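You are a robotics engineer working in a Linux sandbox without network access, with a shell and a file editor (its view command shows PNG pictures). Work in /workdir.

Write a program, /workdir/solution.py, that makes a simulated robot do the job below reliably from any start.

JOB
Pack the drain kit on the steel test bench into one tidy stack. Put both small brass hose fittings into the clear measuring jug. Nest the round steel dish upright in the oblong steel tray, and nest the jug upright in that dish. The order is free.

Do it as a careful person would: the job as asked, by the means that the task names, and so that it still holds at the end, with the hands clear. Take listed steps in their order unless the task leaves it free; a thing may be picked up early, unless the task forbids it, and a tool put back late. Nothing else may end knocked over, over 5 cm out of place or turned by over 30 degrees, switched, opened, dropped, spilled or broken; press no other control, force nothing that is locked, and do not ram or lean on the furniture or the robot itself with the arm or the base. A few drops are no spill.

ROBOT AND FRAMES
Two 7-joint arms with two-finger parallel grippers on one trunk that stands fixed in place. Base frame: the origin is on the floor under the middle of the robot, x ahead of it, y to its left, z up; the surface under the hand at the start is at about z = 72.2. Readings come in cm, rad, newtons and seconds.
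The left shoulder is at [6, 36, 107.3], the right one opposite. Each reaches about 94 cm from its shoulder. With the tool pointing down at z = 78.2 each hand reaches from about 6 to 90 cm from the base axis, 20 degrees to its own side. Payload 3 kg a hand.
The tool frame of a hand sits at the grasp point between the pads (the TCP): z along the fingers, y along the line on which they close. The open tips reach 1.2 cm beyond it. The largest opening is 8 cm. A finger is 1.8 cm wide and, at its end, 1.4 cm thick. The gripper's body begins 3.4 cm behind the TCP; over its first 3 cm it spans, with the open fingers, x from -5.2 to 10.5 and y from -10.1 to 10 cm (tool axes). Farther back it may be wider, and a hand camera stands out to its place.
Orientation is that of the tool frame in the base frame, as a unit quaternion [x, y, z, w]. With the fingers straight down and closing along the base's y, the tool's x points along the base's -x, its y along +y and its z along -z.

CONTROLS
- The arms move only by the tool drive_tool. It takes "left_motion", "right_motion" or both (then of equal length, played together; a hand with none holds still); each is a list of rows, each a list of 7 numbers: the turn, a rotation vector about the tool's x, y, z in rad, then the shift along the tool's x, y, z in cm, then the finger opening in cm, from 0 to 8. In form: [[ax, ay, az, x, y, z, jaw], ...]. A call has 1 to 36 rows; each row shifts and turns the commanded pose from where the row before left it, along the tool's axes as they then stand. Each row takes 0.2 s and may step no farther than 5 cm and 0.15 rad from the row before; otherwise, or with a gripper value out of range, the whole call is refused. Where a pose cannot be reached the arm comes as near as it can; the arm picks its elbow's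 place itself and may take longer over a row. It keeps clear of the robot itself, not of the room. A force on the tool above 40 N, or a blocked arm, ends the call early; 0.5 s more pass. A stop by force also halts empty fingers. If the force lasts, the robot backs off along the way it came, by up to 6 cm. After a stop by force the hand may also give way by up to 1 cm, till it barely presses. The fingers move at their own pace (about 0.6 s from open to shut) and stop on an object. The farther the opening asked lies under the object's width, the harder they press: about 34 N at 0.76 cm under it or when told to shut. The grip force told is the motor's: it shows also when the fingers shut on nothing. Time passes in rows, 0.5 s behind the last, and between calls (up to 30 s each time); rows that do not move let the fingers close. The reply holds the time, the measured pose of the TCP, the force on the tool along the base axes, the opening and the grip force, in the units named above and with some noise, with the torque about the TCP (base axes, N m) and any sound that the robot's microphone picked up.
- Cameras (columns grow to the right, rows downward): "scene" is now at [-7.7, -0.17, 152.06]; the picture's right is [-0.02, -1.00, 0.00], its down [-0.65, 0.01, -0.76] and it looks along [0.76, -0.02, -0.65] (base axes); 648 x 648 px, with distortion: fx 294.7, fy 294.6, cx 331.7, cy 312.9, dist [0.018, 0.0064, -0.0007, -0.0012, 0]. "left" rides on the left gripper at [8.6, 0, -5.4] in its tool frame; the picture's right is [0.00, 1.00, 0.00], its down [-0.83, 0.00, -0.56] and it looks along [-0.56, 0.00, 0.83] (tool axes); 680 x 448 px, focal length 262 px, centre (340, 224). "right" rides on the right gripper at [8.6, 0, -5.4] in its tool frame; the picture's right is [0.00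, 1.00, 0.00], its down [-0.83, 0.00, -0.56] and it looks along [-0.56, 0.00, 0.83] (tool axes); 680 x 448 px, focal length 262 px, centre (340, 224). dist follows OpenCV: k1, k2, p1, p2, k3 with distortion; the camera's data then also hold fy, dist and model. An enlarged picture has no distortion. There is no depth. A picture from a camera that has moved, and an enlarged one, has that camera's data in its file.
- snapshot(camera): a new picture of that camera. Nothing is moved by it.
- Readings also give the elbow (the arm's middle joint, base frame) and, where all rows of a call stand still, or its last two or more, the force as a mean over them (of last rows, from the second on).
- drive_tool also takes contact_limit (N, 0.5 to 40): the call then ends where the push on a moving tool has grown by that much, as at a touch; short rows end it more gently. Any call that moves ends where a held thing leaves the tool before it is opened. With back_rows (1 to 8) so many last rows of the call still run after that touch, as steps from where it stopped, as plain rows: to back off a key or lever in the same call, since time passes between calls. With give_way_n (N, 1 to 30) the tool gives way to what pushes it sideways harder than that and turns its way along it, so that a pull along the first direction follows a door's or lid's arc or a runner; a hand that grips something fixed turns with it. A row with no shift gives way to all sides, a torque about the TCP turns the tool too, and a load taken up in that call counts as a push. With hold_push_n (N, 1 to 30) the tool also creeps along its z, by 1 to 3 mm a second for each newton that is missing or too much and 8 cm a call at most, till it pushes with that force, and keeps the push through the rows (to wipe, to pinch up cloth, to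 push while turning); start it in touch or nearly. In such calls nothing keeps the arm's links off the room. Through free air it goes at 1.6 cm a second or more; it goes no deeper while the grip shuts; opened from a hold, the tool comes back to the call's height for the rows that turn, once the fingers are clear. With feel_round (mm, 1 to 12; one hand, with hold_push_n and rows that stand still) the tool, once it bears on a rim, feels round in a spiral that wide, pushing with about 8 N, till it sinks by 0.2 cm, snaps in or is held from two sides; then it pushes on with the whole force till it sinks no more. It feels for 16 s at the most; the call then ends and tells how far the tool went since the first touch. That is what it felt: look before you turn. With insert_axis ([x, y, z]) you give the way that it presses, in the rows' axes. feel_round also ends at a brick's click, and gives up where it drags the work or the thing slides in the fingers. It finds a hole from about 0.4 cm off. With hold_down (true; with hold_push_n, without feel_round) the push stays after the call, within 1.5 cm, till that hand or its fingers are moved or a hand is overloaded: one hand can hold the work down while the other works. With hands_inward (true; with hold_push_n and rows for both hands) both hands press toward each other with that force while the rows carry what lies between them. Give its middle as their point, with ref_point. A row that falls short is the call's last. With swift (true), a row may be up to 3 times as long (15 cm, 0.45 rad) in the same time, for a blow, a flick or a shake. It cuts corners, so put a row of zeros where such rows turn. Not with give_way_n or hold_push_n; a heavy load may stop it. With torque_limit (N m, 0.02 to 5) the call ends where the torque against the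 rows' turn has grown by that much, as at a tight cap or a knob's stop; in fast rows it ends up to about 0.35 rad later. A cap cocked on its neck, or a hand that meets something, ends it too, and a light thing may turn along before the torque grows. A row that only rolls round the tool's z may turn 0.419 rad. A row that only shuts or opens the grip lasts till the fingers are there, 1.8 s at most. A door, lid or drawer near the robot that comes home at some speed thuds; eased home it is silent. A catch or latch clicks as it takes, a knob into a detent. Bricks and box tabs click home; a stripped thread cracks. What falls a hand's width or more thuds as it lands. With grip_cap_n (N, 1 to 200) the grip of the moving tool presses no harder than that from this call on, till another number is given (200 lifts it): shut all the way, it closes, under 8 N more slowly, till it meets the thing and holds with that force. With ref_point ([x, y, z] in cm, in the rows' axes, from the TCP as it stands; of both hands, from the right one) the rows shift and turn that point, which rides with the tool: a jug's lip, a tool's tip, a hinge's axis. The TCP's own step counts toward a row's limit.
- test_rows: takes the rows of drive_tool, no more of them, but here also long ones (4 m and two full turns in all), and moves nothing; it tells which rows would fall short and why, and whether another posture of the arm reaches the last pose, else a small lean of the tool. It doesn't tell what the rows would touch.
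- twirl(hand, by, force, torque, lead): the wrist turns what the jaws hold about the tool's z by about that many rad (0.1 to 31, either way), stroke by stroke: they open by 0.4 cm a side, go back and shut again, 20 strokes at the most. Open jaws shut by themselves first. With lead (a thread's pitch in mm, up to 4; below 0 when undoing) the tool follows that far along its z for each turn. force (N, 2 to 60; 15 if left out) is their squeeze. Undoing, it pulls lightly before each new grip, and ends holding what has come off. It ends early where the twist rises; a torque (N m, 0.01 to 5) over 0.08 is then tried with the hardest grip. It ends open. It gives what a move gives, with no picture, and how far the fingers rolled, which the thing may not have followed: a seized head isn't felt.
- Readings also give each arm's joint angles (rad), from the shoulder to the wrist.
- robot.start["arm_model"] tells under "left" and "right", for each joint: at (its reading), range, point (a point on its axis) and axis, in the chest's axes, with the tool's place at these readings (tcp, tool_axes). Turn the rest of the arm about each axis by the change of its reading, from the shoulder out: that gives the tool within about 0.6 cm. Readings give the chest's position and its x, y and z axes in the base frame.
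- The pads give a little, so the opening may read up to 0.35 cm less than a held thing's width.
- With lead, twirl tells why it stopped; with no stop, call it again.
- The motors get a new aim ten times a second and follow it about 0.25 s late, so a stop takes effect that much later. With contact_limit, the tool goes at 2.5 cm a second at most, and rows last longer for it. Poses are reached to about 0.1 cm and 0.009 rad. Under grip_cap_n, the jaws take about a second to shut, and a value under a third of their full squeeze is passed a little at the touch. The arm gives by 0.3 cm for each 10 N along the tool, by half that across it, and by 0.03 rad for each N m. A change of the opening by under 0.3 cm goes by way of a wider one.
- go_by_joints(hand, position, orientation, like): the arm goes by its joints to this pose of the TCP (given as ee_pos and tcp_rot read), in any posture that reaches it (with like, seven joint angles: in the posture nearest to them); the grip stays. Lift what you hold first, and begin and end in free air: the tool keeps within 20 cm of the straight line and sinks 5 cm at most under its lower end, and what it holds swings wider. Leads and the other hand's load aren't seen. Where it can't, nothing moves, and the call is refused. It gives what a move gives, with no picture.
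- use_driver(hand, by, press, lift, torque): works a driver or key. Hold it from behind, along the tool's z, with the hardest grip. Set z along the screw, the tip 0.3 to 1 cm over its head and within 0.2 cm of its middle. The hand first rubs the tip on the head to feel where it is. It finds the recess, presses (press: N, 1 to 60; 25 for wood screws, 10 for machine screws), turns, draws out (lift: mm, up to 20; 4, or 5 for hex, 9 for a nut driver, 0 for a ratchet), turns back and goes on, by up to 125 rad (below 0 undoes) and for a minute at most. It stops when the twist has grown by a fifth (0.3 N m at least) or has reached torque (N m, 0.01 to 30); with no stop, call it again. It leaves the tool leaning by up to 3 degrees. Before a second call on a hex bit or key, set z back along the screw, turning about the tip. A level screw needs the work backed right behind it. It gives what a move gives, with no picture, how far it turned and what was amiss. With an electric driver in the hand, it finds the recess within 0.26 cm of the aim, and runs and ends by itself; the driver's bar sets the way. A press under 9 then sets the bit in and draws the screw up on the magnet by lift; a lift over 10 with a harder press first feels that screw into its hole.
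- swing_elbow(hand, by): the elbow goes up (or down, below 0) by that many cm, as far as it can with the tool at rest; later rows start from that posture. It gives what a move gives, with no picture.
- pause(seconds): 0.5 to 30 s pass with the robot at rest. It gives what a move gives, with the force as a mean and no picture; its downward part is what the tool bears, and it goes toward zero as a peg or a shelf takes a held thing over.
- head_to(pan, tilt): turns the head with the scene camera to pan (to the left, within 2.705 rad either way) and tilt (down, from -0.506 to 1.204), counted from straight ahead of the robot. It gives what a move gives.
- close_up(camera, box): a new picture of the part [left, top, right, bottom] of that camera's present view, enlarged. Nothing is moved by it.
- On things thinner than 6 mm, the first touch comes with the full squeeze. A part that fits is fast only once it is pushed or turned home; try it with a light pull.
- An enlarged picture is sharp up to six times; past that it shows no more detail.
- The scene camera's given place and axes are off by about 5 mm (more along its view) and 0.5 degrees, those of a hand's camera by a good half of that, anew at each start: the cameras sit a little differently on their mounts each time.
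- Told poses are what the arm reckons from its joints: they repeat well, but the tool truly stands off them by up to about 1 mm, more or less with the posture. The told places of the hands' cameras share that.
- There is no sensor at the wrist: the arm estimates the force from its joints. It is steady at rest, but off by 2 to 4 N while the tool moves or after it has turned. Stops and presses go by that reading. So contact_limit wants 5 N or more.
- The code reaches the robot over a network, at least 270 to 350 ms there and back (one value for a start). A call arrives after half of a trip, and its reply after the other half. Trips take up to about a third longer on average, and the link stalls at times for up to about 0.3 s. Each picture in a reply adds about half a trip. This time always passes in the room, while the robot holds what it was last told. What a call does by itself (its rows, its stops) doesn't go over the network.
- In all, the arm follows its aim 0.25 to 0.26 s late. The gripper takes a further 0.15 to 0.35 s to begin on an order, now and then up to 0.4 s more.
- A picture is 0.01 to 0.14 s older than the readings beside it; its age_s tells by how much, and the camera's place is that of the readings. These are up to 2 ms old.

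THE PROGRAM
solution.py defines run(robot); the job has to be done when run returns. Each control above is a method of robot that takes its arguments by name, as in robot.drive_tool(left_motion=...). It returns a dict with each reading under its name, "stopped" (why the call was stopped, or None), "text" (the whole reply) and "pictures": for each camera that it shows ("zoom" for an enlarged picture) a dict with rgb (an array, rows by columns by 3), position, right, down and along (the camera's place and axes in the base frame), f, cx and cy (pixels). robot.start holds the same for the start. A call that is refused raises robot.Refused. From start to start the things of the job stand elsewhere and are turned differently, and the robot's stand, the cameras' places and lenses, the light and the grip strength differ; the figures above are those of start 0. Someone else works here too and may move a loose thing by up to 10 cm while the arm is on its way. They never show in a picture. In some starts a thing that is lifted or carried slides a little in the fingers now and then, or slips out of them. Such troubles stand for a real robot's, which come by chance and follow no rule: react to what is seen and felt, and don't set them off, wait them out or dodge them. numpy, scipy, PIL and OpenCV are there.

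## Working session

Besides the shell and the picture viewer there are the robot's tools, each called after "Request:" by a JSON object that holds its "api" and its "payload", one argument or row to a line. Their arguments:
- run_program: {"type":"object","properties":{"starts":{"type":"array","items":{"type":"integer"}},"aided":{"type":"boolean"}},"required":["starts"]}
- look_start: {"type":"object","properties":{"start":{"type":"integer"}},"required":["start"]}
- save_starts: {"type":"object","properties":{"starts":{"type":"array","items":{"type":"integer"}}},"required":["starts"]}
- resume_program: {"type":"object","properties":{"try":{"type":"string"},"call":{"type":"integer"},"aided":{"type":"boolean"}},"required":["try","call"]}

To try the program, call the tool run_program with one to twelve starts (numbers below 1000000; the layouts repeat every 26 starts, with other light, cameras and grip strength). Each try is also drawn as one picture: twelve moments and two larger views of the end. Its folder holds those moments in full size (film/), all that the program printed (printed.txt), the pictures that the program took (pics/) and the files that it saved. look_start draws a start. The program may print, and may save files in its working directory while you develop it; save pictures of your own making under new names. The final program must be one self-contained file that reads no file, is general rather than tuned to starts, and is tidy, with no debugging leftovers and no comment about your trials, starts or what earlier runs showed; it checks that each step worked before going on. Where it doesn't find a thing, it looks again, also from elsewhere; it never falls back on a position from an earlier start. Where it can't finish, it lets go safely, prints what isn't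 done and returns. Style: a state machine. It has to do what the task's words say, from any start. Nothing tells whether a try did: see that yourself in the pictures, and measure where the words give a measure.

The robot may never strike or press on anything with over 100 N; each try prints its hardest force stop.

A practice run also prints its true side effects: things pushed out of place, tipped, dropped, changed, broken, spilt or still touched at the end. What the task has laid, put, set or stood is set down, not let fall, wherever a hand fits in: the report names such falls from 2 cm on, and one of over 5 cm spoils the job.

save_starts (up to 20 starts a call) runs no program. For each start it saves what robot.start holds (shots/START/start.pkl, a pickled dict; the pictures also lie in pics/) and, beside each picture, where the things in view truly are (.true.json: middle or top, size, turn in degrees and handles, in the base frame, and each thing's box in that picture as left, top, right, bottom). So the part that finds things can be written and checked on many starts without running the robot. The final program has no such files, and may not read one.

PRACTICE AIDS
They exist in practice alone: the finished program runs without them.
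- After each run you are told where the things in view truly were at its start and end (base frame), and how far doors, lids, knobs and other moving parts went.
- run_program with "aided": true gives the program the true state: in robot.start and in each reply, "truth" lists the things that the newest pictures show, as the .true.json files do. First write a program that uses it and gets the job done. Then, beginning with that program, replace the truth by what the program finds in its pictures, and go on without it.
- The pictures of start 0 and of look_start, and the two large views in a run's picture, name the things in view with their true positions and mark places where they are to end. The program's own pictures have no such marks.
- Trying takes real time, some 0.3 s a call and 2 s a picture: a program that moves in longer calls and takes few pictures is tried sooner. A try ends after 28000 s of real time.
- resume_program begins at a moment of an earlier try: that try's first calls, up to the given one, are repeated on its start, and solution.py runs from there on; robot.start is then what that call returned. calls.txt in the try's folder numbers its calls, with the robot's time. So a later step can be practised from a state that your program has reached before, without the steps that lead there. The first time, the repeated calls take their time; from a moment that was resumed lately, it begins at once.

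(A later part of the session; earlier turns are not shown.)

Request:
{"api": "run_program", "payload": {
  "starts": [29,32,39,42,26,36,45,46,47,48,49,50],
  "aided": true
}}

```text
start 29: the program ran to its end; ended at 433 s after 171 calls; force stops 0; side effects: none; picture: runs/035_start29/film.png
truly, at the start (base frame, cm): brass hose nipple middle [42.2, -37.0, 73.9], turned 112.0 degrees; jug top [33.7, -11.1, 72.6], turned -120.0 degrees; brass hose union middle [33.8, 7.3, 73.7], turned -125.0 degrees; steel parts dish middle [36.9, 34.5, 74.3], turned 110.0 degrees; drip tray top [58.7, 34.8, 72.6], turned 85.0 degrees; measuring jug middle [33.0, -12.4, 79.4], turned -120.0 degrees; parts dish top [36.9, 34.5, 73.6], turned 110.0 degrees; steel drip tray middle [58.7, 34.8, 73.9], turned 85.0 degrees; black filter housing middle [72.0, -1.5, 76.6], turned -90.0 degrees; run key of the drive middle [77.5, -58.4, 118.9], slid to -0.0 (shut 0.0, open 0.4)
truly, at the end (base frame, cm): brass hose nipple middle [58.0, 34.1, 80.8], turned -97.0 degrees; jug top [58.9, 34.6, 76.3], turned -20.0 degrees; brass hose union middle [57.8, 34.5, 77.8], turned -59.0 degrees; steel parts dish middle [58.8, 34.8, 76.6], turned -109.0 degrees; drip tray top [58.7, 34.8, 72.6], turned 85.0 degrees; measuring jug middle [60.3, 34.1, 83.1], turned -20.0 degrees; parts dish top [58.8, 34.8, 75.9], turned -109.0 degrees; motor shaft middle [37.8, -59.4, 83.5], turned to 0.0 degrees (shut 0.0, open 360.0)
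truly, parts that move: run key of the drive slides from 0 (shut) to 4 (open) mm: -0 at the start, -0 to -0 on the way, -0 at the end; motor shaft turns from 0 (shut) to 360 (open) degrees: 0 at the start, 0 to 0 on the way, 0 at the end; speed dial of the drive turns from 0 (shut) to 240 (open) degrees: 0 at the start, 0 to 0 on the way, 0 at the end; stop key of the drive slides from 0 (shut) to 4 (open) mm: -0 at the start, -0 to -0 on the way, -0 at the end
grasp: the fingers did not close on the fitting
carry: the right arm stopped: stopped in row 9 (right hand): the held thing left the tool; the commanded pose 
The drain kit is packed.

start 32: the program ran to its end; ended at 283 s after 115 calls; force stops 0; side effects: none; picture: runs/035_start32/film.png
truly, at the start (base frame, cm): brass hose nipple middle [67.3, -35.3, 73.9], turned 43.0 degrees; jug top [51.9, -10.6, 72.6], turned -90.0 degrees; brass hose union middle [52.4, 15.0, 73.7], turned 179.0 degrees; steel parts dish middle [57.7, 31.2, 74.3], turned -59.0 degrees; drip tray top [81.6, 16.3, 72.6], turned 46.0 degrees; measuring jug middle [51.9, -12.1, 79.4], turned -90.0 degrees; parts dish top [57.7, 31.2, 73.6], turned -59.0 degrees; drive isolator middle [98.6, -11.1, 120.9], turned to 0.0 degrees (shut 0.0, open 90.0); black spray gun middle [75.3, -14.7, 73.8], turned -80.0 degrees
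truly, at the end (base frame, cm): brass hose nipple middle [79.3, 14.9, 78.0], turned 143.0 degrees; jug top [81.8, 15.9, 76.3], turned -129.0 degrees; brass hose union middle [82.6, 16.4, 77.8], turned 96.0 degrees; steel parts dish middle [81.7, 16.3, 76.6], turned 151.0 degrees; drip tray top [81.6, 16.3, 72.6], turned 46.0 degrees; measuring jug middle [80.8, 14.8, 83.2], turned -129.0 degrees; parts dish top [81.7, 16.3, 75.9], turned 151.0 degrees
truly, parts that move: drive isolator turns from 0 (shut) to 90 (open) degrees: 0 at the start, 0 to 0 on the way, 0 at the end; motor shaft turns from 0 (shut) to 360 (open) degrees: 0 at the start, 0 to 0 on the way, 0 at the end
The drain kit is packed.

start 39: the program ran to its end; ended at 357 s after 152 calls; force stops 0; side effects: none; picture: runs/035_start39/film.png
truly, at the start (base frame, cm): brass hose nipple middle [60.1, -34.0, 73.9], turned -142.0 degrees; jug top [60.7, -11.3, 72.6], turned 98.0 degrees; brass hose union middle [61.2, 22.4, 73.7], turned -180.0 degrees; steel parts dish middle [85.7, 40.0, 74.3], turned 103.0 degrees; drip tray top [61.7, 33.9, 72.6], turned 98.0 degrees; measuring jug middle [60.5, -9.9, 79.4], turned 98.0 degrees; parts dish top [85.7, 40.0, 73.6], turned 103.0 degrees; steel drip tray middle [61.7, 33.9, 73.9], turned 98.0 degrees; black spray gun middle [80.3, -3.1, 73.8], turned -80.0 degrees
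truly, at the end (base frame, cm): brass hose nipple middle [59.6, 32.8, 77.8], turned -48.0 degrees; jug top [61.9, 33.9, 76.3], turned -40.0 degrees; brass hose union middle [62.9, 31.3, 77.8], turned 8.0 degrees; steel parts dish middle [61.6, 33.9, 76.6], turned -57.0 degrees; drip tray top [61.7, 33.9, 72.6], turned 98.0 degrees; measuring jug middle [63.0, 32.9, 83.2], turned -40.0 degrees; parts dish top [61.6, 33.9, 75.9], turned -57.0 degrees
truly, parts that move: motor shaft turns from 0 (shut) to 360 (open) degrees: 0 at the start, 0 to 0 on the way, 0 at the end; drive isolator turns from 0 (shut) to 90 (open) degrees: 0 at the start, 0 to 0 on the way, 0 at the end
lift: the jug is not in the fingers
recover: the left arm stopped: stopped in row 1 (left hand): the held thing left the tool; the commanded pose 
survey: the tray is not to be seen
The drain kit is packed.

start 42: the program ran to its end; ended at 581 s after 274 calls; force stops 0; side effects: hose nipple on the floor; picture: runs/035_start42/film.png
truly, at the start (base frame, cm): brass hose nipple middle [75.2, 7.8, 73.9], turned -75.0 degrees; jug top [46.4, 36.5, 72.6], turned -45.0 degrees; brass hose union middle [33.0, 48.3, 73.7], turned -112.0 degrees; steel parts dish middle [25.1, 75.2, 74.3], turned -77.0 degrees; drip tray top [41.4, 62.8, 72.6], turned 151.0 degrees; measuring jug middle [47.4, 35.5, 79.4], turned -45.0 degrees; steel drip tray middle [41.4, 62.8, 73.9], turned 151.0 degrees
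truly, at the end (base frame, cm): brass hose nipple middle [52.7, -34.2, 1.5], turned 168.0 degrees; jug top [41.6, 62.7, 76.3], turned -46.0 degrees; brass hose union middle [42.8, 62.7, 77.8], turned -178.0 degrees; steel parts dish middle [41.4, 62.7, 76.6], turned -158.0 degrees; drip tray top [41.4, 62.8, 72.6], turned 151.0 degrees; measuring jug middle [42.6, 61.7, 83.2], turned -46.0 degrees; parts dish top [41.4, 62.7, 75.9], turned -158.0 degrees; steel drip tray middle [41.4, 62.8, 73.9], turned 151.0 degrees
truly, parts that move: motor shaft turns from 0 (shut) to 360 (open) degrees: 0 at the start, 0 to 0 on the way, 0 at the end; speed dial of the drive turns from 0 (shut) to 240 (open) degrees: 0 at the start, 0 to 0 on the way, 0 at the end
lift: the left arm stopped: stopped in row 8 (left hand): the held thing left the tool; the commanded pose is 
survey: go_by_joints was refused: it found no way there; nothing moved
drop_in: the fitting does not show in the jug
carry: the left arm stopped: stopped in row 22 (left hand): the held thing left the tool; the commanded pose i
survey: go_by_joints was refused: it found no way there; nothing moved
approach: no fitting shows there from close by
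approach: no fitting shows there from close by
survey: go_by_joints was refused: it found no way there; nothing moved
approach: no fitting shows there from close by
approach: no fitting shows there from close by
survey: go_by_joints was refused: it found no way there; nothing moved
Not done: both fittings into the jug

start 26: the program ran to its end; ended at 680 s after 307 calls; force stops 0; side effects: hose nipple on the floor; picture: runs/035_start26/film.png
truly, at the start (base frame, cm): brass hose nipple middle [58.5, -46.9, 73.9], turned -159.0 degrees; jug top [57.0, -8.8, 72.6], turned -86.0 degrees; brass hose union middle [60.6, 14.2, 73.7], turned 102.0 degrees; steel parts dish middle [80.8, 35.2, 74.3], turned 6.0 degrees; drip tray top [83.9, 17.3, 72.6], turned 89.0 degrees; measuring jug middle [57.1, -10.3, 79.4], turned -86.0 degrees; parts dish top [80.8, 35.2, 73.6], turned 6.0 degrees
truly, at the end (base frame, cm): brass hose nipple middle [71.1, -44.3, 1.5], turned -46.0 degrees; jug top [57.7, 3.3, 72.6], turned -132.0 degrees; brass hose union middle [56.7, 5.5, 74.2], turned -175.0 degrees; steel parts dish middle [80.8, 35.2, 74.3], turned 6.0 degrees; drip tray top [83.9, 17.3, 72.6], turned 89.0 degrees; measuring jug middle [56.7, 2.2, 79.4], turned -132.0 degrees; parts dish top [80.8, 35.2, 73.6], turned 6.0 degrees; black spray gun middle [80.3, -11.5, 73.8], turned -80.0 degrees; motor shaft middle [62.8, -59.4, 83.5], turned to 0.0 degrees (shut 0.0, open 360.0); black filter housing middle [97.0, -6.1, 76.6], turned -90.0 degrees
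truly, parts that move: motor shaft turns from 0 (shut) to 360 (open) degrees: 0 at the start, 0 to 0 on the way, 0 at the end; drive isolator turns from 0 (shut) to 90 (open) degrees: 0 at the start, 0 to 0 on the way, 0 at the end
carry: the right arm stopped: stopped in row 7 (right hand): the held thing left the tool; the commanded pose 
approach: no fitting shows there from close by
carry: the right arm stopped: stopped in row 1 (right hand): the held thing left the tool; the commanded pose 
approach: no fitting shows there from close by
approach: no fitting shows there from close by
approach: no fitting shows there from close by
approach: no fitting shows there from close by
approach: no fitting shows there from close by
approach: no fitting shows there from close by
recover: drive_tool was refused: 8.01 is not a number from 0 to 8
survey: test_rows was refused: 8.01 is not a number from 0 to 8
survey: test_rows was refused: 8.01 is not a number from 0 to 8
survey: test_rows was refused: 8.01 is not a number from 0 to 8
survey: test_rows was refused: 8.01 is not a number from 0 to 8
survey: test_rows was refused: 8.01 is not a number from 0 to 8
wind_up: test_rows was refused: 8.01 is not a number from 0 to 8
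Not done: both fittings into the jug; the dish into the tray; the jug into the dish

start 36: the program ran to its end; ended at 832 s after 360 calls; force stops 0; side effects: hose nipple on the floor; picture: runs/035_start36/film.png
truly, at the start (base frame, cm): brass hose nipple middle [53.5, -46.8, 73.9], turned 111.0 degrees; jug top [60.2, -10.8, 72.6], turned 93.0 degrees; brass hose union middle [62.6, 8.8, 73.7], turned 167.0 degrees; steel parts dish middle [64.7, 42.2, 74.3], turned -37.0 degrees; drip tray top [83.1, 14.1, 72.6], turned -67.0 degrees; measuring jug middle [60.1, -9.4, 79.4], turned 93.0 degrees; parts dish top [64.7, 42.2, 73.6], turned -37.0 degrees; motor shaft middle [62.8, -49.4, 83.5], turned to 0.0 degrees (shut 0.0, open 360.0); steel drip tray middle [83.1, 14.1, 73.9], turned -67.0 degrees
truly, at the end (base frame, cm): brass hose nipple middle [40.2, 9.0, 1.5], turned 155.0 degrees; jug top [83.2, 13.8, 76.3], turned -114.0 degrees; brass hose union middle [83.9, 13.1, 77.8], turned -35.0 degrees; steel parts dish middle [83.1, 14.0, 76.6], turned 104.0 degrees; drip tray top [83.1, 14.1, 72.6], turned -67.0 degrees; measuring jug middle [82.6, 12.5, 83.2], turned -114.0 degrees; parts dish top [83.1, 14.0, 75.9], turned 104.0 degrees
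truly, parts that move: motor shaft turns from 0 (shut) to 360 (open) degrees: 0 at the start, 0 to 0 on the way, 0 at the end; drive isolator turns from 0 (shut) to 90 (open) degrees: 0 at the start, 0 to 0 on the way, 0 at the end
carry: the right arm stopped: stopped in row 11 (right hand): the held thing left the tool; the commanded pose
choose_fitting: a fitting is not to be seen, or out of reach
choose_fitting: a fitting is not to be seen, or out of reach
approach: no fitting shows there from close by
choose_fitting: a fitting is not to be seen, or out of reach
approach: no fitting shows there from close by
approach: no fitting shows there from close by
choose_fitting: a fitting is not to be seen, or out of reach
approach: no fitting shows there from close by
choose_fitting: a fitting is not to be seen, or out of reach
carry: the left arm stopped: stopped in row 16 (left hand): the held thing left the tool; the commanded pose i
Not done: both fittings into the jug

start 45: the program ran to its end; ended at 310 s after 150 calls; force stops 0; side effects: hose nipple on the floor; picture: runs/035_start45/film.png
truly, at the start (base frame, cm): brass hose nipple middle [55.0, -48.3, 73.9], turned -117.0 degrees; jug top [61.5, -7.1, 72.6], turned -173.0 degrees; brass hose union middle [62.4, 11.7, 73.7], turned 3.0 degrees; steel parts dish middle [58.9, 32.5, 74.3], turned 107.0 degrees; drip tray top [84.4, 20.0, 72.6], turned 42.0 degrees; measuring jug middle [60.0, -7.3, 79.4], turned -173.0 degrees; parts dish top [58.9, 32.5, 73.6], turned 107.0 degrees
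truly, at the end (base frame, cm): jug top [58.2, 13.5, 72.6], turned -126.0 degrees; brass hose union middle [56.5, 13.8, 74.1], turned 110.0 degrees; steel parts dish middle [58.9, 32.5, 74.3], turned 107.0 degrees; drip tray top [84.4, 20.0, 72.6], turned 42.0 degrees; measuring jug middle [57.3, 12.3, 79.4], turned -126.0 degrees; parts dish top [58.9, 32.5, 73.6], turned 107.0 degrees; black spray gun middle [80.3, -11.8, 73.8], turned -80.0 degrees; black filter housing middle [97.0, -6.5, 76.6], turned -90.0 degrees; steel drip tray middle [84.4, 20.0, 73.9], turned 42.0 degrees
truly, parts that move: motor shaft turns from 0 (shut) to 360 (open) degrees: 0 at the start, 0 to 0 on the way, 0 at the end; drive isolator turns from 0 (shut) to 90 (open) degrees: 0 at the start, 0 to 0 on the way, 0 at the end
carry: the right arm stopped: stopped in row 1 (right hand): the held thing left the tool; the commanded pose 
approach: no fitting shows there from close by
approach: no fitting shows there from close by
recover: drive_tool was refused: 8.01 is not a number from 0 to 8
survey: test_rows was refused: 8.01 is not a number from 0 to 8
survey: test_rows was refused: 8.01 is not a number from 0 to 8
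survey: test_rows was refused: 8.01 is not a number from 0 to 8
survey: test_rows was refused: 8.01 is not a number from 0 to 8
survey: test_rows was refused: 8.01 is not a number from 0 to 8
survey: test_rows was refused: 8.01 is not a number from 0 to 8
survey: test_rows was refused: 8.01 is not a number from 0 to 8
survey: test_rows was refused: 8.01 is not a number from 0 to 8
survey: test_rows was refused: 8.01 is not a number from 0 to 8
survey: test_rows was refused: 8.01 is not a number from 0 to 8
survey: test_rows was refused: 8.01 is not a number from 0 to 8
wind_up: test_rows was refused: 8.01 is not a number from 0 to 8
Not done: both fittings into the jug; the dish into the tray; the jug into the dish

start 46: the program ran to its end; ended at 321 s after 145 calls; force stops 0; side effects: none; picture: runs/035_start46/film.png
truly, at the start (base frame, cm): brass hose nipple middle [74.1, -26.7, 73.9], turned -35.0 degrees; jug top [63.3, -13.5, 72.6], turned 18.0 degrees; brass hose union middle [67.0, 14.0, 73.7], turned 64.0 degrees; steel parts dish middle [86.3, 31.6, 74.3], turned 19.0 degrees; drip tray top [85.0, 12.5, 72.6], turned 81.0 degrees; measuring jug middle [64.7, -13.1, 79.4], turned 18.0 degrees; parts dish top [86.3, 31.6, 73.6], turned 19.0 degrees
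truly, at the end (base frame, cm): brass hose nipple middle [84.3, 9.3, 78.1], turned -97.0 degrees; jug top [84.7, 12.2, 76.3], turned 36.0 degrees; brass hose union middle [85.0, 14.0, 77.8], turned 80.0 degrees; steel parts dish middle [85.1, 12.4, 76.6], turned 8.0 degrees; drip tray top [85.0, 12.5, 72.6], turned 81.0 degrees; measuring jug middle [85.9, 13.1, 83.2], turned 36.0 degrees; parts dish top [85.1, 12.4, 75.9], turned 8.0 degrees
truly, parts that move: motor shaft turns from 0 (shut) to 360 (open) degrees: 0 at the start, 0 to 0 on the way, 0 at the end; drive isolator turns from 0 (shut) to 90 (open) degrees: 0 at the start, 0 to 0 on the way, 0 at the end
carry: the left arm stopped: stopped in row 14 (left hand): the held thing left the tool; the commanded pose i
The drain kit is packed.

start 47: the program ran to its end; ended at 254 s after 116 calls; force stops 0; side effects: none; picture: runs/035_start47/film.png
truly, at the start (base frame, cm): brass hose nipple middle [52.8, -26.3, 73.9], turned 55.0 degrees; jug top [56.1, -4.7, 72.6], turned 88.0 degrees; brass hose union middle [50.9, 22.3, 73.7], turned 44.0 degrees; steel parts dish middle [55.3, 35.7, 74.3], turned -108.0 degrees; drip tray top [81.7, 27.0, 72.6], turned -76.0 degrees; measuring jug middle [56.1, -3.2, 79.4], turned 88.0 degrees; parts dish top [55.3, 35.7, 73.6], turned -108.0 degrees; drive isolator middle [98.6, -1.1, 120.9], turned to 0.0 degrees (shut 0.0, open 90.0); black spray gun middle [75.3, -8.4, 73.8], turned -80.0 degrees; motor shaft middle [57.8, -49.4, 83.5], turned to 0.0 degrees (shut 0.0, open 360.0)
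truly, at the end (base frame, cm): brass hose nipple middle [81.0, 28.5, 78.1], turned 132.0 degrees; jug top [81.8, 26.5, 76.3], turned 78.0 degrees; brass hose union middle [81.8, 25.1, 77.8], turned 32.0 degrees; steel parts dish middle [81.8, 27.0, 76.6], turned 171.0 degrees; drip tray top [81.7, 27.0, 72.6], turned -76.0 degrees; measuring jug middle [82.1, 27.9, 83.2], turned 78.0 degrees; parts dish top [81.8, 27.0, 75.9], turned 171.0 degrees
truly, parts that move: drive isolator turns from 0 (shut) to 90 (open) degrees: 0 at the start, 0 to 0 on the way, 0 at the end; motor shaft turns from 0 (shut) to 360 (open) degrees: 0 at the start, 0 to 0 on the way, 0 at the end
The drain kit is packed.

start 48: the program ran to its end; ended at 266 s after 115 calls; force stops 0; side effects: none; picture: runs/035_start48/film.png
truly, at the start (base frame, cm): brass hose nipple middle [69.1, -29.1, 73.9], turned -67.0 degrees; jug top [64.3, -1.8, 72.6], turned 96.0 degrees; brass hose union middle [62.5, 26.5, 73.7], turned 178.0 degrees; steel parts dish middle [82.0, 37.9, 74.3], turned -46.0 degrees; drip tray top [80.0, 19.7, 72.6], turned -90.0 degrees; measuring jug middle [64.1, -0.3, 79.4], turned 96.0 degrees; parts dish top [82.0, 37.9, 73.6], turned -46.0 degrees
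truly, at the end (base frame, cm): brass hose nipple middle [81.1, 21.5, 78.3], turned -97.0 degrees; jug top [80.3, 19.8, 76.3], turned -118.0 degrees; brass hose union middle [79.8, 18.2, 77.8], turned -110.0 degrees; steel parts dish middle [80.1, 19.7, 76.6], turned -48.0 degrees; drip tray top [80.0, 19.7, 72.6], turned -90.0 degrees; measuring jug middle [79.6, 18.4, 83.2], turned -118.0 degrees; parts dish top [80.1, 19.7, 75.9], turned -48.0 degrees
truly, parts that move: motor shaft turns from 0 (shut) to 360 (open) degrees: 0 at the start, 0 to 0 on the way, 0 at the end; drive isolator turns from 0 (shut) to 90 (open) degrees: 0 at the start, 0 to 0 on the way, 0 at the end
The drain kit is packed.

start 49: the program ran to its end; ended at 331 s after 136 calls; force stops 0; side effects: none; picture: runs/035_start49/film.png
truly, at the start (base frame, cm): brass hose nipple middle [45.2, -49.4, 73.9], turned -143.0 degrees; jug top [46.4, -15.3, 72.6], turned 106.0 degrees; brass hose union middle [47.9, 7.1, 73.7], turned 108.0 degrees; steel parts dish middle [54.3, 38.2, 74.3], turned 49.0 degrees; drip tray top [71.4, 14.7, 72.6], turned -123.0 degrees; measuring jug middle [46.0, -13.9, 79.4], turned 106.0 degrees; parts dish top [54.3, 38.2, 73.6], turned 49.0 degrees; drive isolator middle [88.6, -1.1, 120.9], turned to 0.0 degrees (shut 0.0, open 90.0); speed dial of the drive middle [87.5, -49.6, 113.9], turned to 0.0 degrees (shut 0.0, open 240.0); black spray gun middle [65.3, -17.3, 73.8], turned -80.0 degrees; black filter housing middle [82.0, -11.9, 76.6], turned -90.0 degrees; motor shaft middle [47.8, -49.4, 83.5], turned to 0.0 degrees (shut 0.0, open 360.0)
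truly, at the end (base frame, cm): brass hose nipple middle [69.6, 14.9, 77.9], turned -159.0 degrees; jug top [71.6, 14.8, 76.3], turned 171.0 degrees; brass hose union middle [73.0, 14.0, 77.8], turned 24.0 degrees; steel parts dish middle [71.5, 14.7, 76.6], turned -131.0 degrees; drip tray top [71.4, 14.7, 72.6], turned -123.0 degrees; measuring jug middle [70.0, 15.0, 83.1], turned 171.0 degrees; parts dish top [71.5, 14.7, 75.9], turned -131.0 degrees; motor shaft middle [47.8, -49.4, 83.5], turned to 0.0 degrees (shut 0.0, open 360.0)
truly, parts that move: drive isolator turns from 0 (shut) to 90 (open) degrees: 0 at the start, 0 to 0 on the way, 0 at the end; speed dial of the drive turns from 0 (shut) to 240 (open) degrees: 0 at the start, 0 to 0 on the way, 0 at the end; motor shaft turns from 0 (shut) to 360 (open) degrees: 0 at the start, 0 to 0 on the way, 0 at the end
lift: the fitting is not in the fingers
recover: the left arm stopped: stopped in row 1 (left hand): the held thing left the tool; the commanded pose 
The drain kit is packed.

start 50: the program ran to its end; ended at 643 s after 302 calls; force stops 0; side effects: hose nipple on the floor; picture: runs/035_start50/film.png
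truly, at the start (base frame, cm): brass hose nipple middle [59.3, -50.8, 73.9], turned -23.0 degrees; jug top [61.0, -29.4, 72.6], turned 95.0 degrees; brass hose union middle [72.8, 4.3, 73.7], turned 87.0 degrees; steel parts dish middle [76.4, 37.4, 74.3], turned -79.0 degrees; drip tray top [90.4, 5.1, 72.6], turned -107.0 degrees; measuring jug middle [60.9, -28.0, 79.4], turned 95.0 degrees; parts dish top [76.4, 37.4, 73.6], turned -79.0 degrees
truly, at the end (base frame, cm): jug top [90.8, 5.0, 76.3], turned 125.0 degrees; brass hose union middle [90.7, 5.3, 77.8], turned 164.0 degrees; steel parts dish middle [90.5, 5.1, 76.6], turned -58.0 degrees; drip tray top [90.4, 5.1, 72.6], turned -107.0 degrees; measuring jug middle [89.8, 6.2, 83.2], turned 125.0 degrees; parts dish top [90.5, 5.1, 75.9], turned -58.0 degrees
truly, parts that move: motor shaft turns from 0 (shut) to 360 (open) degrees: 0 at the start, 0 to 0 on the way, 0 at the end; drive isolator turns from 0 (shut) to 90 (open) degrees: 0 at the start, 0 to 0 on the way, 0 at the end
lift: the fitting is not in the fingers
recover: the right arm stopped: stopped in row 1 (right hand): the held thing left the tool; the commanded pos
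choose_fitting: a fitting is not to be seen, or out of reach
choose_fitting: a fitting is not to be seen, or out of reach
choose_fitting: a fitting is not to be seen, or out of reach
choose_fitting: a fitting is not to be seen, or out of reach
choose_fitting: a fitting is not to be seen, or out of reach
approach: no fitting shows there from close by
choose_fitting: a fitting is not to be seen, or out of reach
choose_fitting: a fitting is not to be seen, or out of reach
carry: the left arm stopped: stopped in row 14 (left hand): the held thing left the tool; the commanded pose i
Not done: both fittings into the jug
```

```bash
cd /workdir && for s in 26 45 50 36; do echo "=== $s"; grep -n -m1 -B14 -A8 -E "left the tool|not in the fingers" runs/035_start$s/dbg.txt | cut -c1-230; done
```

```text
=== 26
11-#9 t13 approach right cost 0.0 [60.31 14.2  74.  ] lean 0 yaw 90 jaw 5.2 j5 0.0
12-   #15 fitting U sh 0.62 seen 1.00 [60.69 14.12] union err [ 0.09 -0.08] dyaw -0 tilt 0
13-#15 t36 close_in gap 5.21 F [-0.5  1.4  0.9] at [60.37 14.28 88.09]
14-   #16 MOVED brass hose union [60.6, 14.2, 73.7] -> [64.6, 9.1, 73.7] tilt 0
15-   #18 fitting U sh 0.54 seen 1.00 [64.74  9.02] union err [ 0.14 -0.08] dyaw 1 tilt 0
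16-#19 t49 approach right cost 0.1 [60.69 14.12 74.  ] lean 0 yaw 102 jaw 5.2 j5 0.0
17-   #23 fitting U sh 0.44 seen 1.00 [64.73  9.05] union err [ 0.13 -0.05] dyaw -0 tilt 0
18-#23 t51 approach right cost 1.1 [64.73  9.05 74.09] lean 10 yaw 103 jaw 5.2 j5 -0.1
19-   #27 fitting U sh 0.50 seen 1.00 [64.75  9.05] union err [ 0.15 -0.05] dyaw 0 tilt 0
20-#27 t55 close_in gap 5.21 F [ 1.4 -0.2 -1.4] at [64.17 11.36 87.95]
21-   #30 fitting U sh 0.50 seen 1.00 [64.79  9.02] union err [ 0.19 -0.08] dyaw 0 tilt 0
22-#30 t62 grasp right cost 1.1 [64.79  9.02 74.09] lean 10 yaw 103 jaw 5.2 j5 -0.1
23-#32 t69 lift gap 3.36 F [2.4 0.8 0.6] at [64.82  8.99 74.06]
24-#33 t71 carry right cost 0.0 [57.12 -7.03 84.3 ] lean 0 yaw 73 jaw 4.2 j5 0.0
25:carry: the right arm stopped: stopped in row 7 (right hand): the held thing left the tool; the commanded pose is now the measured one
26-#35 t74 recover gap 0.0 F [ 0.9  0.7 -2. ] at [64.65  9.65 88.11]
27-#38 t78 survey 
28-   #41 elbow right [-0.45, -0.703, -0.279, 2.595, -0.239, 1.264, -0.764]
29-   #43 elbow right [-0.955, -0.862, -0.098, 2.679, -0.077, 1.323, -0.997]
30-   #47 bench sh 0.47 seen 1.07 [ 50.94 -34.17  72.2 ] y0 t0.0
31-   #48 confirm dish True sh 0.92 seen 1.00 [80.63 35.22 72.2 ] y-0 t0.0 err [-0.17  0.02  0.  ] truetilt 0
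32-   #49 confirm tray True sh 0.77 seen 1.00 [83.98 17.58 72.2 ] y89 t0.0 err [0.08 0.28 0.  ] truetilt 0 dyaw -0.1
33-   #50 confirm jug True sh 0.70 seen 0.95 [56.93 -8.82 72.2 ] y-85 t0.0 err [-0.07 -0.02  0.  ] truetilt 0 dyaw 1.4
=== 45
19-#24 t59 drop_in left cost 0.1 [60.52 -5.49 84.3 ] lean 0 yaw -57 jaw 4.2 j5 -0.0
20-   #28 in jug 1 area 8.5 mid [ 0.65 -1.45] true [array([ 0.79, -1.53]), array([12.38, 40.04])]
21-#28 t67 choose gap 4.23 F [ 0.3 -1.  -2.2] at [60.5  -5.46 98.28]
22-the right hand takes the fitting to the jug
23-#28 t67 approach right cost 0.4 [ 54.87 -48.49  74.09] lean 10 yaw -30 jaw 5.2 j5 -0.2
24-   #31 elbow left [0.035, -0.853, -0.215, 2.681, -0.168, 1.309, -0.15]
25-   #33 elbow left [-0.187, -0.997, -0.183, 2.735, -0.159, 1.398, -0.262]
26-   #38 fitting N sh 0.59 seen 1.00 [ 55.08 -48.35] nipple err [ 0.08 -0.05] dyaw 0 tilt 0
27-#38 t85 close_in gap 5.21 F [0.5 0.  1.3] at [ 52.77 -47.25  87.9 ]
28-   #41 fitting N sh 0.59 seen 1.00 [ 55.1  -48.37] nipple err [ 0.1  -0.07] dyaw 0 tilt 0
29-#41 t93 grasp right cost 1.0 [ 55.1  -48.37  74.09] lean 10 yaw 3 jaw 5.2 j5 0.2
30-#43 t101 lift gap 2.97 F [ 0.  -0.6  0.7] at [ 55.16 -48.42  73.98]
31-#44 t103 carry right cost 0.1 [62.28 -8.17 84.3 ] lean 0 yaw 123 jaw 4.2 j5 -0.0
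32-   #47 elbow right [-0.431, 0.323, 0.7, 2.208, -0.382, 0.688, -0.887]
33:carry: the right arm stopped: stopped in row 1 (right hand): the held thing left the tool; the commanded pose is now the measured one
34-#48 t111 recover gap 0.0 F [ 2.3  2.2 -2. ] at [ 59.67 -21.59  90.75]
35-#51 t115 survey 
36-   #57 bench sh 0.41 seen 1.02 [ 50.92 -34.06  72.2 ] y0 t0.0
37-   #58 confirm dish True sh 0.73 seen 1.00 [58.47 32.55 72.2 ] y-0 t0.0 err [-0.43  0.05  0.  ] truetilt 0
38-   #59 confirm tray True sh 0.87 seen 1.00 [84.57 19.95 72.2 ] y42 t0.0 err [ 0.17 -0.05  0.  ] truetilt 0 dyaw -0.0
39-   #60 confirm jug True sh 0.56 seen 1.00 [61.2  -6.57 72.2 ] y-173 t0.0 err [-0.3   0.33  0.  ] truetilt 0 dyaw 2.1
40-   fittings [] doubtful 1 clutter 649
41-#60 t127 choose 
=== 50
22-#30 t63 grasp right cost 0.2 [76.65 -0.85 74.09] lean 10 yaw 29 jaw 5.2 j5 0.0
23-#32 t70 lift gap 3.36 F [-0.2 -0.1  0.3] at [76.68 -0.86 74.08]
24-#33 t72 carry right cost 0.0 [ 61.58 -27.81  84.3 ] lean 0 yaw 74 jaw 4.2 j5 0.0
25-   #36 confirm jug True sh 0.42 seen 0.92 [ 60.8  -29.31  72.2 ] y82 t0.0 err [-0.2   0.09  0.  ] truetilt 0 dyaw -13.0
26-#36 t78 drop_in right cost 0.1 [ 61.25 -27.77  84.3 ] lean 0 yaw 73 jaw 4.2 j5 0.0
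27-   #40 in jug 1 area 10.0 mid [0.27 0.11] true [array([ 0.31, -0.06]), array([-21.51,  -1.42])]
28-#40 t87 choose gap 4.26 F [-1.  -1.  -1.4] at [ 61.17 -27.75  98.25]
29-the right hand takes the fitting to the jug
30-#40 t87 approach right cost 4.0 [ 59.11 -50.9   74.09] lean 10 yaw -20 jaw 5.2 j5 -0.0
31-   #45 fitting N sh 0.45 seen 1.00 [ 59.33 -50.83] nipple err [ 0.03 -0.03] dyaw -1 tilt 0
32-#45 t96 close_in gap 5.24 F [ 0.9 -1.4  1. ] at [ 56.78 -50.11  87.9 ]
33-   #48 fitting N sh 0.54 seen 1.00 [ 59.4  -50.92] nipple err [ 0.1  -0.12] dyaw -1 tilt 0
34-#48 t104 grasp right cost 3.4 [ 59.4  -50.92  74.09] lean 10 yaw -24 jaw 5.2 j5 -0.1
35-#50 t111 lift gap 2.97 F [ 0.  -0.3 -2.2] at [ 59.38 -50.92  74.09]
36:lift: the fitting is not in the fingers
37-#51 t113 recover gap 0.0 F [-0.1 -1.4 -3. ] at [ 58.31 -50.46  81.01]
38-   #52 MOVED brass hose nipple [48.7, -51.8, 40.2] -> [-61.9, -47.0, 3.2] tilt 91
39-recover: the right arm stopped: stopped in row 1 (right hand): the held thing left the tool; the commanded pose is now the measured one
40-#52 t114 recover gap 0.0 F [-0.2 -0.7 -2.3] at [ 58.31 -50.46  80.98]
41-   #53 MOVED brass hose nipple [-61.9, -47.0, 3.2] -> [-83.7, -2.2, 1.8] tilt 113
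42-#55 t118 survey 
43-   #58 elbow right [-0.62, -0.789, -0.26, 2.665, -0.202, 1.236, -0.689]
44-   #60 elbow right [-0.771, -0.887, -0.241, 2.676, -0.194, 1.342, -0.88]
=== 36
18-   #24 confirm jug True sh 0.48 seen 0.88 [ 60.27 -10.94  72.2 ] y92 t0.0 err [ 0.07 -0.14  0.  ] truetilt 0 dyaw -0.9
19-#24 t59 drop_in left cost 0.1 [ 60.73 -12.48  84.3 ] lean 0 yaw -73 jaw 4.2 j5 -0.0
20-   #28 in jug 1 area 10.4 mid [0.66 0.96] true [array([0.34, 0.99]), array([-35.72,   8.14])]
21-#28 t68 choose gap 4.16 F [-0.8 -1.1 -1.1] at [ 60.73 -12.46  98.25]
22-the right hand takes the fitting to the jug
23-#28 t68 approach right cost 3.2 [ 53.57 -46.97  74.09] lean 10 yaw -30 jaw 5.2 j5 -0.2
24-   #31 elbow left [-0.051, -0.927, -0.204, 2.695, -0.183, 1.367, -0.194]
25-   #33 elbow left [-0.229, -0.991, -0.155, 2.737, -0.126, 1.393, -0.286]
26-   #38 fitting N sh 0.52 seen 1.00 [ 53.61 -46.89] nipple err [ 0.11 -0.09] dyaw 1 tilt 0
27-#38 t86 close_in gap 5.2 F [0.8 2.1 0.4] at [ 51.49 -45.74  87.92]
28-   #41 fitting N sh 0.56 seen 1.00 [ 53.62 -46.83] nipple err [ 0.12 -0.03] dyaw -1 tilt 0
29-#41 t95 grasp right cost 3.4 [ 53.62 -46.83  74.09] lean 10 yaw -8 jaw 5.2 j5 0.1
30-#43 t102 lift gap 2.99 F [ 1.2 -2.3  1.9] at [ 53.59 -46.82  74.01]
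31-#44 t104 carry right cost 2.6 [ 61.53 -11.93  84.3 ] lean 0 yaw 142 jaw 4.2 j5 -0.0
32:carry: the right arm stopped: stopped in row 11 (right hand): the held thing left the tool; the commanded pose is now the measured one
33-#46 t107 recover gap 0.0 F [-1.8  0.7  3. ] at [ 54.27 -40.02  89.21]
34-   #47 MOVED brass hose nipple [55.2, -15.3, 3.6] -> [40.1, 10.2, 1.7] tilt 74
35-   #48 MOVED brass hose nipple [40.1, 10.2, 1.7] -> [40.2, 9.0, 1.5] tilt 116
36-#49 t111 survey 
37-   #52 elbow right [-0.74, -0.302, 0.606, 2.625, 0.012, 0.738, -0.431]
38-   #57 bench sh 0.53 seen 1.05 [ 51.17 -24.11  72.2 ] y-0 t0.0
39-   #58 confirm dish True sh 0.72 seen 1.00 [64.74 42.23 72.2 ] y0 t0.0 err [0.04 0.03 0.  ] truetilt 0
40-   #59 confirm tray True sh 0.73 seen 1.00 [83.15 14.11 72.2 ] y113 t0.0 err [0.05 0.01 0.  ] truetilt 0 dyaw -179.9
```

```bash
cd /workdir && for d in runs/03[0-5]_start*; do n=$(grep -c -E "left the tool|not in the fingers" $d/dbg.txt 2>/dev/null); [ "$n" != 0 ] && echo "$d $n"; done; ls runs | grep -E "^03[0-5]" | tr '\n' ' '; cat parts/3_shapes.py
```

```text
runs/030_start22 1
runs/031_start26 2
runs/031_start32 1
runs/031_start34 1
runs/032_start29 
runs/033_start29 
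runs/034_start26 1
runs/034_start39 1
runs/035_start26 2
runs/035_start29 1
runs/035_start36 2
runs/035_start39 2
runs/035_start42 2
runs/035_start45 1
runs/035_start46 1
runs/035_start49 2
runs/035_start50 3
030_start12 030_start13 030_start14 030_start15 030_start17 030_start18 030_start19 030_start20 030_start21 030_start22 030_start25 031_start13 031_start26 031_start27 031_start28 031_start29 031_start30 031_start31 031_start32 031_start33 031_start34 031_start35 031_start36 032_start29 033_start29 034_start26 034_start27 034_start29 034_start32 034_start37 034_start38 034_start39 034_start40 034_start41 034_start42 034_start43 034_start44 035_start26 035_start29 035_start32 035_start36 035_start39 035_start42 035_start45 035_start46 035_start47 035_start48 035_start49 035_start50 

# ---------------------------------------------------------------- the hand and its grips

def finger_boxes(jaw):
    right = np.array([[[-0.9, 0, -1.0], [0.9, 1.5, 1.2]], [[-0.9, 0, -3.6], [0.9, 2.6, -1.0]]]) + [0, jaw / 2, 0]
    return np.concatenate([right, np.sort(right * [1, -1, 1], axis=1)])


def hand_boxes(jaw):
    """The hand as boxes in the tool frame, each by its low and its high corner."""
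    return np.concatenate([finger_boxes(jaw), [[[-2.4, -10.2, -7], [2.4, 10.2, -3.5]],
                                               [[-3.1, -10.2, -11], [3.1, 10.2, -7]],
                                               [[-5.2, -1.7, -8.1], [0, 1.7, -4.3]],
                                               [[0, -1.6, -9], [10.4, 1.6, -4.8]],
                                               [[-4.5, -4.5, -30], [4.5, 4.5, -11]],
                                               [[-4, 0, -15.5], [4, 9, -11]]]])


def lowest_point(tool, jaw):
    return (tool @ np.vstack([corners(box) for box in hand_boxes(jaw)]))[:, 2].min()


@dataclass
class Grip:
    """A pose of the tool, the opening with which it goes in there, and how awkward that is."""
    tool: Pose
    jaw: float
    cost: float


def pinches(radius, z, flare, easy_lean):
    """Grips on a wall that crosses +x: with the camera on either side, and leaning along the wall by steps."""
    return [Grip(Pose([radius, 0, z + 0.02 * abs(lean)], pointing(90 * side, 0, flare * side) @ turn("y", lean)),
                 3.0, (lean / easy_lean) ** 2)
            for side in (1, -1) for lean in (0, -12, 12, -24, 24)]


def clasps():
    """Grips round a small thing; for tight corners the hand also lies low, rolls, goes off centre or stops short."""
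    plain = lattice(range(-40, 31, 10), [0], [0], [0])
    cornered = lattice((35, -50, -60), (0, -12, 12), (0, -1.4, 1.4), (0.4, 1.1))
    grips = []
    for lean, roll, aside, short in np.vstack([plain, cornered]):
        tool, jaw = Pose(R=pointing(90, lean, roll)), 5.2 + 2 * abs(aside)
        grips.append(Grip(tool.shifted([aside, -short * np.sign(lean), max(1.8, 0.55 - lowest_point(tool, jaw))]), jaw,
                          min((lean / 25) ** 2, 3.5) + abs(roll) / 10 + abs(aside) / 2 + 2 * short ** 2))
    return grips


# ---------------------------------------------------------------- what the things look like

def with_tangents(points, closed=True):
    ahead = np.roll(points, -1, axis=0) - np.roll(points, 1, axis=0) if closed else np.gradient(points, axis=0)
    return np.hstack([points, ahead / length(ahead)[:, None]])


def segment(start, end, spacing):
    return with_tangents(polyline([start, end], spacing), closed=False)


def rounded_rectangle(half_x, half_y, radius, z):
    arc = ring(radius, z, 32)
    bends = np.vstack([arc[np.arange(8 * k, 8 * k + 9) % 32] + [sx * (half_x - radius), sy * (half_y - radius), 0]
                       for k, (sx, sy) in enumerate([(1, 1), (-1, 1), (-1, -1), (1, -1)])])
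    return polyline(np.vstack([bends, bends[:1]]), 0.5)[:-1]


def hoop(radius, along, count=48):
    """A ring about the x axis."""
    return ring(radius, along, count)[:, [2, 0, 1]]


class Shape:
    """A kind of thing, about the middle of its foot."""
    levels = ()                    # level, sharp edges: rows of a point and its tangent
    yaws = (0,)                    # the turns that a search has to try
    skin = NO_POINTS               # points all over its surface
    grips = ()                     # ways to hold it
    sides = ()                     # the turns about its axis at which those grips fit, each with a cost
    sag = 0.0                      # how far it droops from a pinch
    seat = 0.0                     # the height at which it takes what is put into it
    held_gap, let_go = (0.06, 1.3), 2.2
    good_share = 0.35

    @property
    def reach(self):
        return length(self.skin[:, :2]).max()

    def sagging(self, hold):
        """A tool pose in the thing's frame as it becomes when the thing droops from the fingers."""
        return hold.turned(np.radians(self.sag) * toward(heading(hold.p) + 90))

    def cues(self):
        """What a search goes by: rows at one height, the chart's field there, and the multiple of their direction."""
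        return [(level, Chart.edges, 2) for level in self.levels]

    def edges(self, eye):
        """The edges that show from a place given in the thing's own frame."""
        return np.vstack(self.levels)


class Pads(Shape):
    """The outline of the dark finger pads in the tool frame, as the hand's own camera sees it."""

    def __init__(self, jaw):
        path = np.array([[0.96, 0.2, 0.9], [0.96, 0.9, 0.9], [0.96, 0.9, -0.5], [-0.96, 0.9, -0.5], [-0.96, 0.2, -0.5]])
        paths = [(path + [0, jaw / 2, 0]) * [1, side, 1] for side in (1, -1)]
        self.levels = (np.vstack([segment(a, b, 0.1)[1:-1] for path in paths for a, b in zip(path, path[1:])]),)


class Bench(Shape):
    """The bench top and the motor bolted to it, about the middle of the front edge; x points to the wall."""
    depth, half_width = 57.0, 76.0
    motor = Pose([14.1, -24.8, 11.2], turn("z", 14))
    yaws, good_share = range(-70, 71, 2), 0.15

    def __init__(self):
        outline = np.array([[0, -1, 0], [1, -1, 0], [1, 1, 0], [0, 1, 0], [0, -1, 0]]) * [self.depth, self.half_width, 0]
        self.levels = (np.vstack([segment(a, b, 1.5) for a, b in zip(outline, outline[1:])]),)
        body = [hoop(11 if along < 3 else 10.5, along) for along in np.arange(0, 35, 1.5)]
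        face = [hoop(radius, 0) for radius in (3, 5, 7, 9)]
        lugs = [hoop(1.6, along, 8) + middle for along in (0, 1.5, 3) for middle in hoop(11.2, 0, 8)[1::2]]
        shaft = [hoop(radius, along, 8) for along in range(-5, 0) for radius in (0.6, 1.4)]
        terminals = filled([[6, 9.5, -4.8], [17.5, 17, 5.5]], 1.5)
        feet = filled([[4.5, -11, -11], [24, 11, -9.5]], 1.5)
        lifting_eye = filled([[12, -0.5, 11], [17, 0.5, 14]], 1.5)
        cable = polyline([[17.5, 13, 0.5], [23, 13, 0.5], [44, 11, 10]], 1.0)
        self.motor_parts = [self.motor @ np.vstack(part)
                            for part in (body + face, lugs, shaft, terminals, feet, lifting_eye, cable)]
        self.skin = np.vstack(self.motor_parts)
        back, wall_boxes, side = [[58, -80, 0], [58, 99, 30]], [[50, -80, 30], [50, 99, 70]], [[-40, 99, 0], [58, 99, 70]]
        self.walls = np.vstack([filled(wall, 4) for wall in (back, wall_boxes, side)])

    def motor_at(self, pose):
        return [pose @ part for part in self.motor_parts]

    def cues(self):
        body = self.motor @ np.vstack([lattice(range(6, 28, 3), range(-6, 7, 3), [3]), lattice((9, 12, 15), (9, 12), [3])])
        return [(self.levels[0], Chart.warming, 1), (with_tangents(body), Chart.coldness, 0)]

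    def edges(self, eye):
        flange = [with_tangents(self.motor @ hoop(radius, along))
                  for radius, along in ((10.5, 0.8), (7.0, 0.2)) if (self.motor.inverse() @ eye)[0] < -8]
        return np.vstack([*self.levels, *flange])


class Tray(Shape):
    """x is across the tray, y along it."""
    height, seat, good_share = 3.44, 2.3, 0.45
    yaws = range(0, 180, 5)

    def __init__(self):
        rim = rounded_rectangle(6.5, 8.97, 1.4, self.height)
        self.levels = (with_tangents(rim),)
        self.skin = np.vstack([rim, rim[::2] * [1, 1, 0.5], rim[::2] * [1, 1, 0]])

    def cues(self):
        return super().cues() + [(with_tangents(rounded_rectangle(6.1, 8.6, 1.2, 0.6))[::2], Chart.edges, 2)]


class Dish(Shape):
    height, radius, seat, sag, let_go = 4.2, 7.5, 1.4, 7.5, 1.6

    def __init__(self):
        self.levels = (with_tangents(ring(self.radius, 4.15, 144)), with_tangents(ring(6.32, 1.25, 72)))
        self.flank = with_tangents(ring(6.5, 1.22, 216))
        self.skin = np.vstack([ring(self.radius, self.height), ring(6.9, 2.6, 48), ring(6.4, 0.9, 36), ring(4, 0, 18)])
        self.grips, self.sides = pinches(6.9, 3.1, 13, easy_lean=14), [(side, 0) for side in range(0, 360, 15)]

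    def past_rim(self, edges, eye):
        """How far outside the rim the lines of sight to these edges pass."""
        sight = eye - edges[:, :3]
        return length(edges[:, :2] + sight[:, :2] * (self.height - edges[:, 2:3]) / np.maximum(sight[:, 2:], 0.1)) - self.radius

    def edges(self, eye):
        """From as low down as the camera of the hand that holds the dish, the foot of the near wall shows too."""
        (rim, floor), flank = self.levels, self.flank
        facing = (eye[2] < 11.5) & ((eye - flank[:, :3]) * flank[:, :3] @ [1, 1, 0] > 2 * (eye[2] - flank[:, 2]))
        return np.vstack([rim, floor[self.past_rim(floor, eye) < -0.6], flank[facing & (self.past_rim(flank, eye) > 0.3)]])


class Jug(Shape):
    """x points to the handle, -x to the spout."""
    height, radius, foot_radius, seat, good_share = 14.5, 5.95, 4.9, 10.3, 0.3
    yaws = range(0, 360, 10)

    def __init__(self):
        rim = ring(6.0 + 1.2 * np.exp(-(np.linspace(-180, 180, 90, endpoint=False) / 15) ** 2), self.height, 90)
        handle = [np.array([[6.2, y, 13.1], [8.9, y, 13.1], [9.9, y, 11.5], [9.3, y, 4.0]]) for y in (-0.95, 0.95)]
        self.levels = (with_tangents(rim), with_tangents(ring(4.95, 0.3, 48)),
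                       np.vstack([segment(*edge[:2], 0.3) for edge in handle]))
        self.skin = np.vstack([rim, *(ring(self.foot_radius + 0.075 * z, z, 24) for z in range(0, 14, 2)),
                               *(polyline(edge, 0.8) for edge in handle)])
        self.grips = pinches(5.6, 12.25, 4, easy_lean=11)
        self.sides = [(sign * side, ((side - 85) / 45) ** 2) for sign in (1, -1) for side in range(45, 136, 15)]

    @staticmethod
    def weight_with(brass):
        """Where the weight bears with the fittings' middle at that point; the handle adds to it."""
        return 0.8 * brass + [0.4, 0, 0]

    def edges(self, eye):
        flare = (self.radius - self.foot_radius) / self.height
        graze = (self.foot_radius + flare * eye[2]) / max(length(eye[:2]), 1e-6)
        if graze > 0.98:
            return np.vstack(self.levels)
        rim, foot, handle = self.levels
        flanks = [segment(*((self.foot_radius + flare * z) * toward(heading(eye) + off) + z * UP for z in (0.8, 11.5)), 0.5)
                  for off in np.degrees(np.arccos(graze)) * np.array([-1, 1])]
        return np.vstack([rim, foot[foot[:, :2] @ eye[:2] > 0], handle, *flanks])


class Fitting(Shape):
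    """A hexagon with a flat toward x, under a threaded end with a bore."""
    yaws = range(0, 60, 5)
    skin = np.vstack([ring(1.9, 0, 8), ring(1.9, 1.7, 8), ring(1.4, 3.5, 8)])
    grips = clasps()
    sides = [(side, 3 * np.sin(np.radians(3 * side)) ** 2) for side in range(0, 360, 10)]
    held_gap, let_go = (1.5, 4.7), 4.2

    def __init__(self, across_flats, hexagon_z, height, thread, bore):
        self.height, self.thread = height, thread
        nooks = ring(across_flats / np.sqrt(3), 0, 12)[1::2]
        flats = np.vstack([segment(a, b, 0.15)[1:-1] for a, b in zip(nooks, np.roll(nooks, -1, axis=0))])
        lower, upper = (flats + [0, 0, z, 0, 0, 0] for z in hexagon_z)
        self.levels = (lower, upper, with_tangents(ring(thread, height, 30)), with_tangents(ring(bore, height, 30)))

    def edges(self, eye):
        lower, upper, *rings = self.levels
        facing = (np.cross(lower[:, 3:], UP) * (eye - lower[:, :3])).sum(axis=1) > 0
        behind = upper[:, :2] @ eye[:2] < -0.75 * length(upper[:, :2]) * length(eye[:2])
        return np.vstack([lower[facing], upper[~behind], *rings])


BENCH, TRAY, DISH, JUG = Bench(), Tray(), Dish(), Jug()
UNION, NIPPLE = Fitting(3.4, (0.05, 1.55), 3.0, 1.35, 0.92), Fitting(3.0, (1.15, 2.2), 3.6, 1.0, 0.72)
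```

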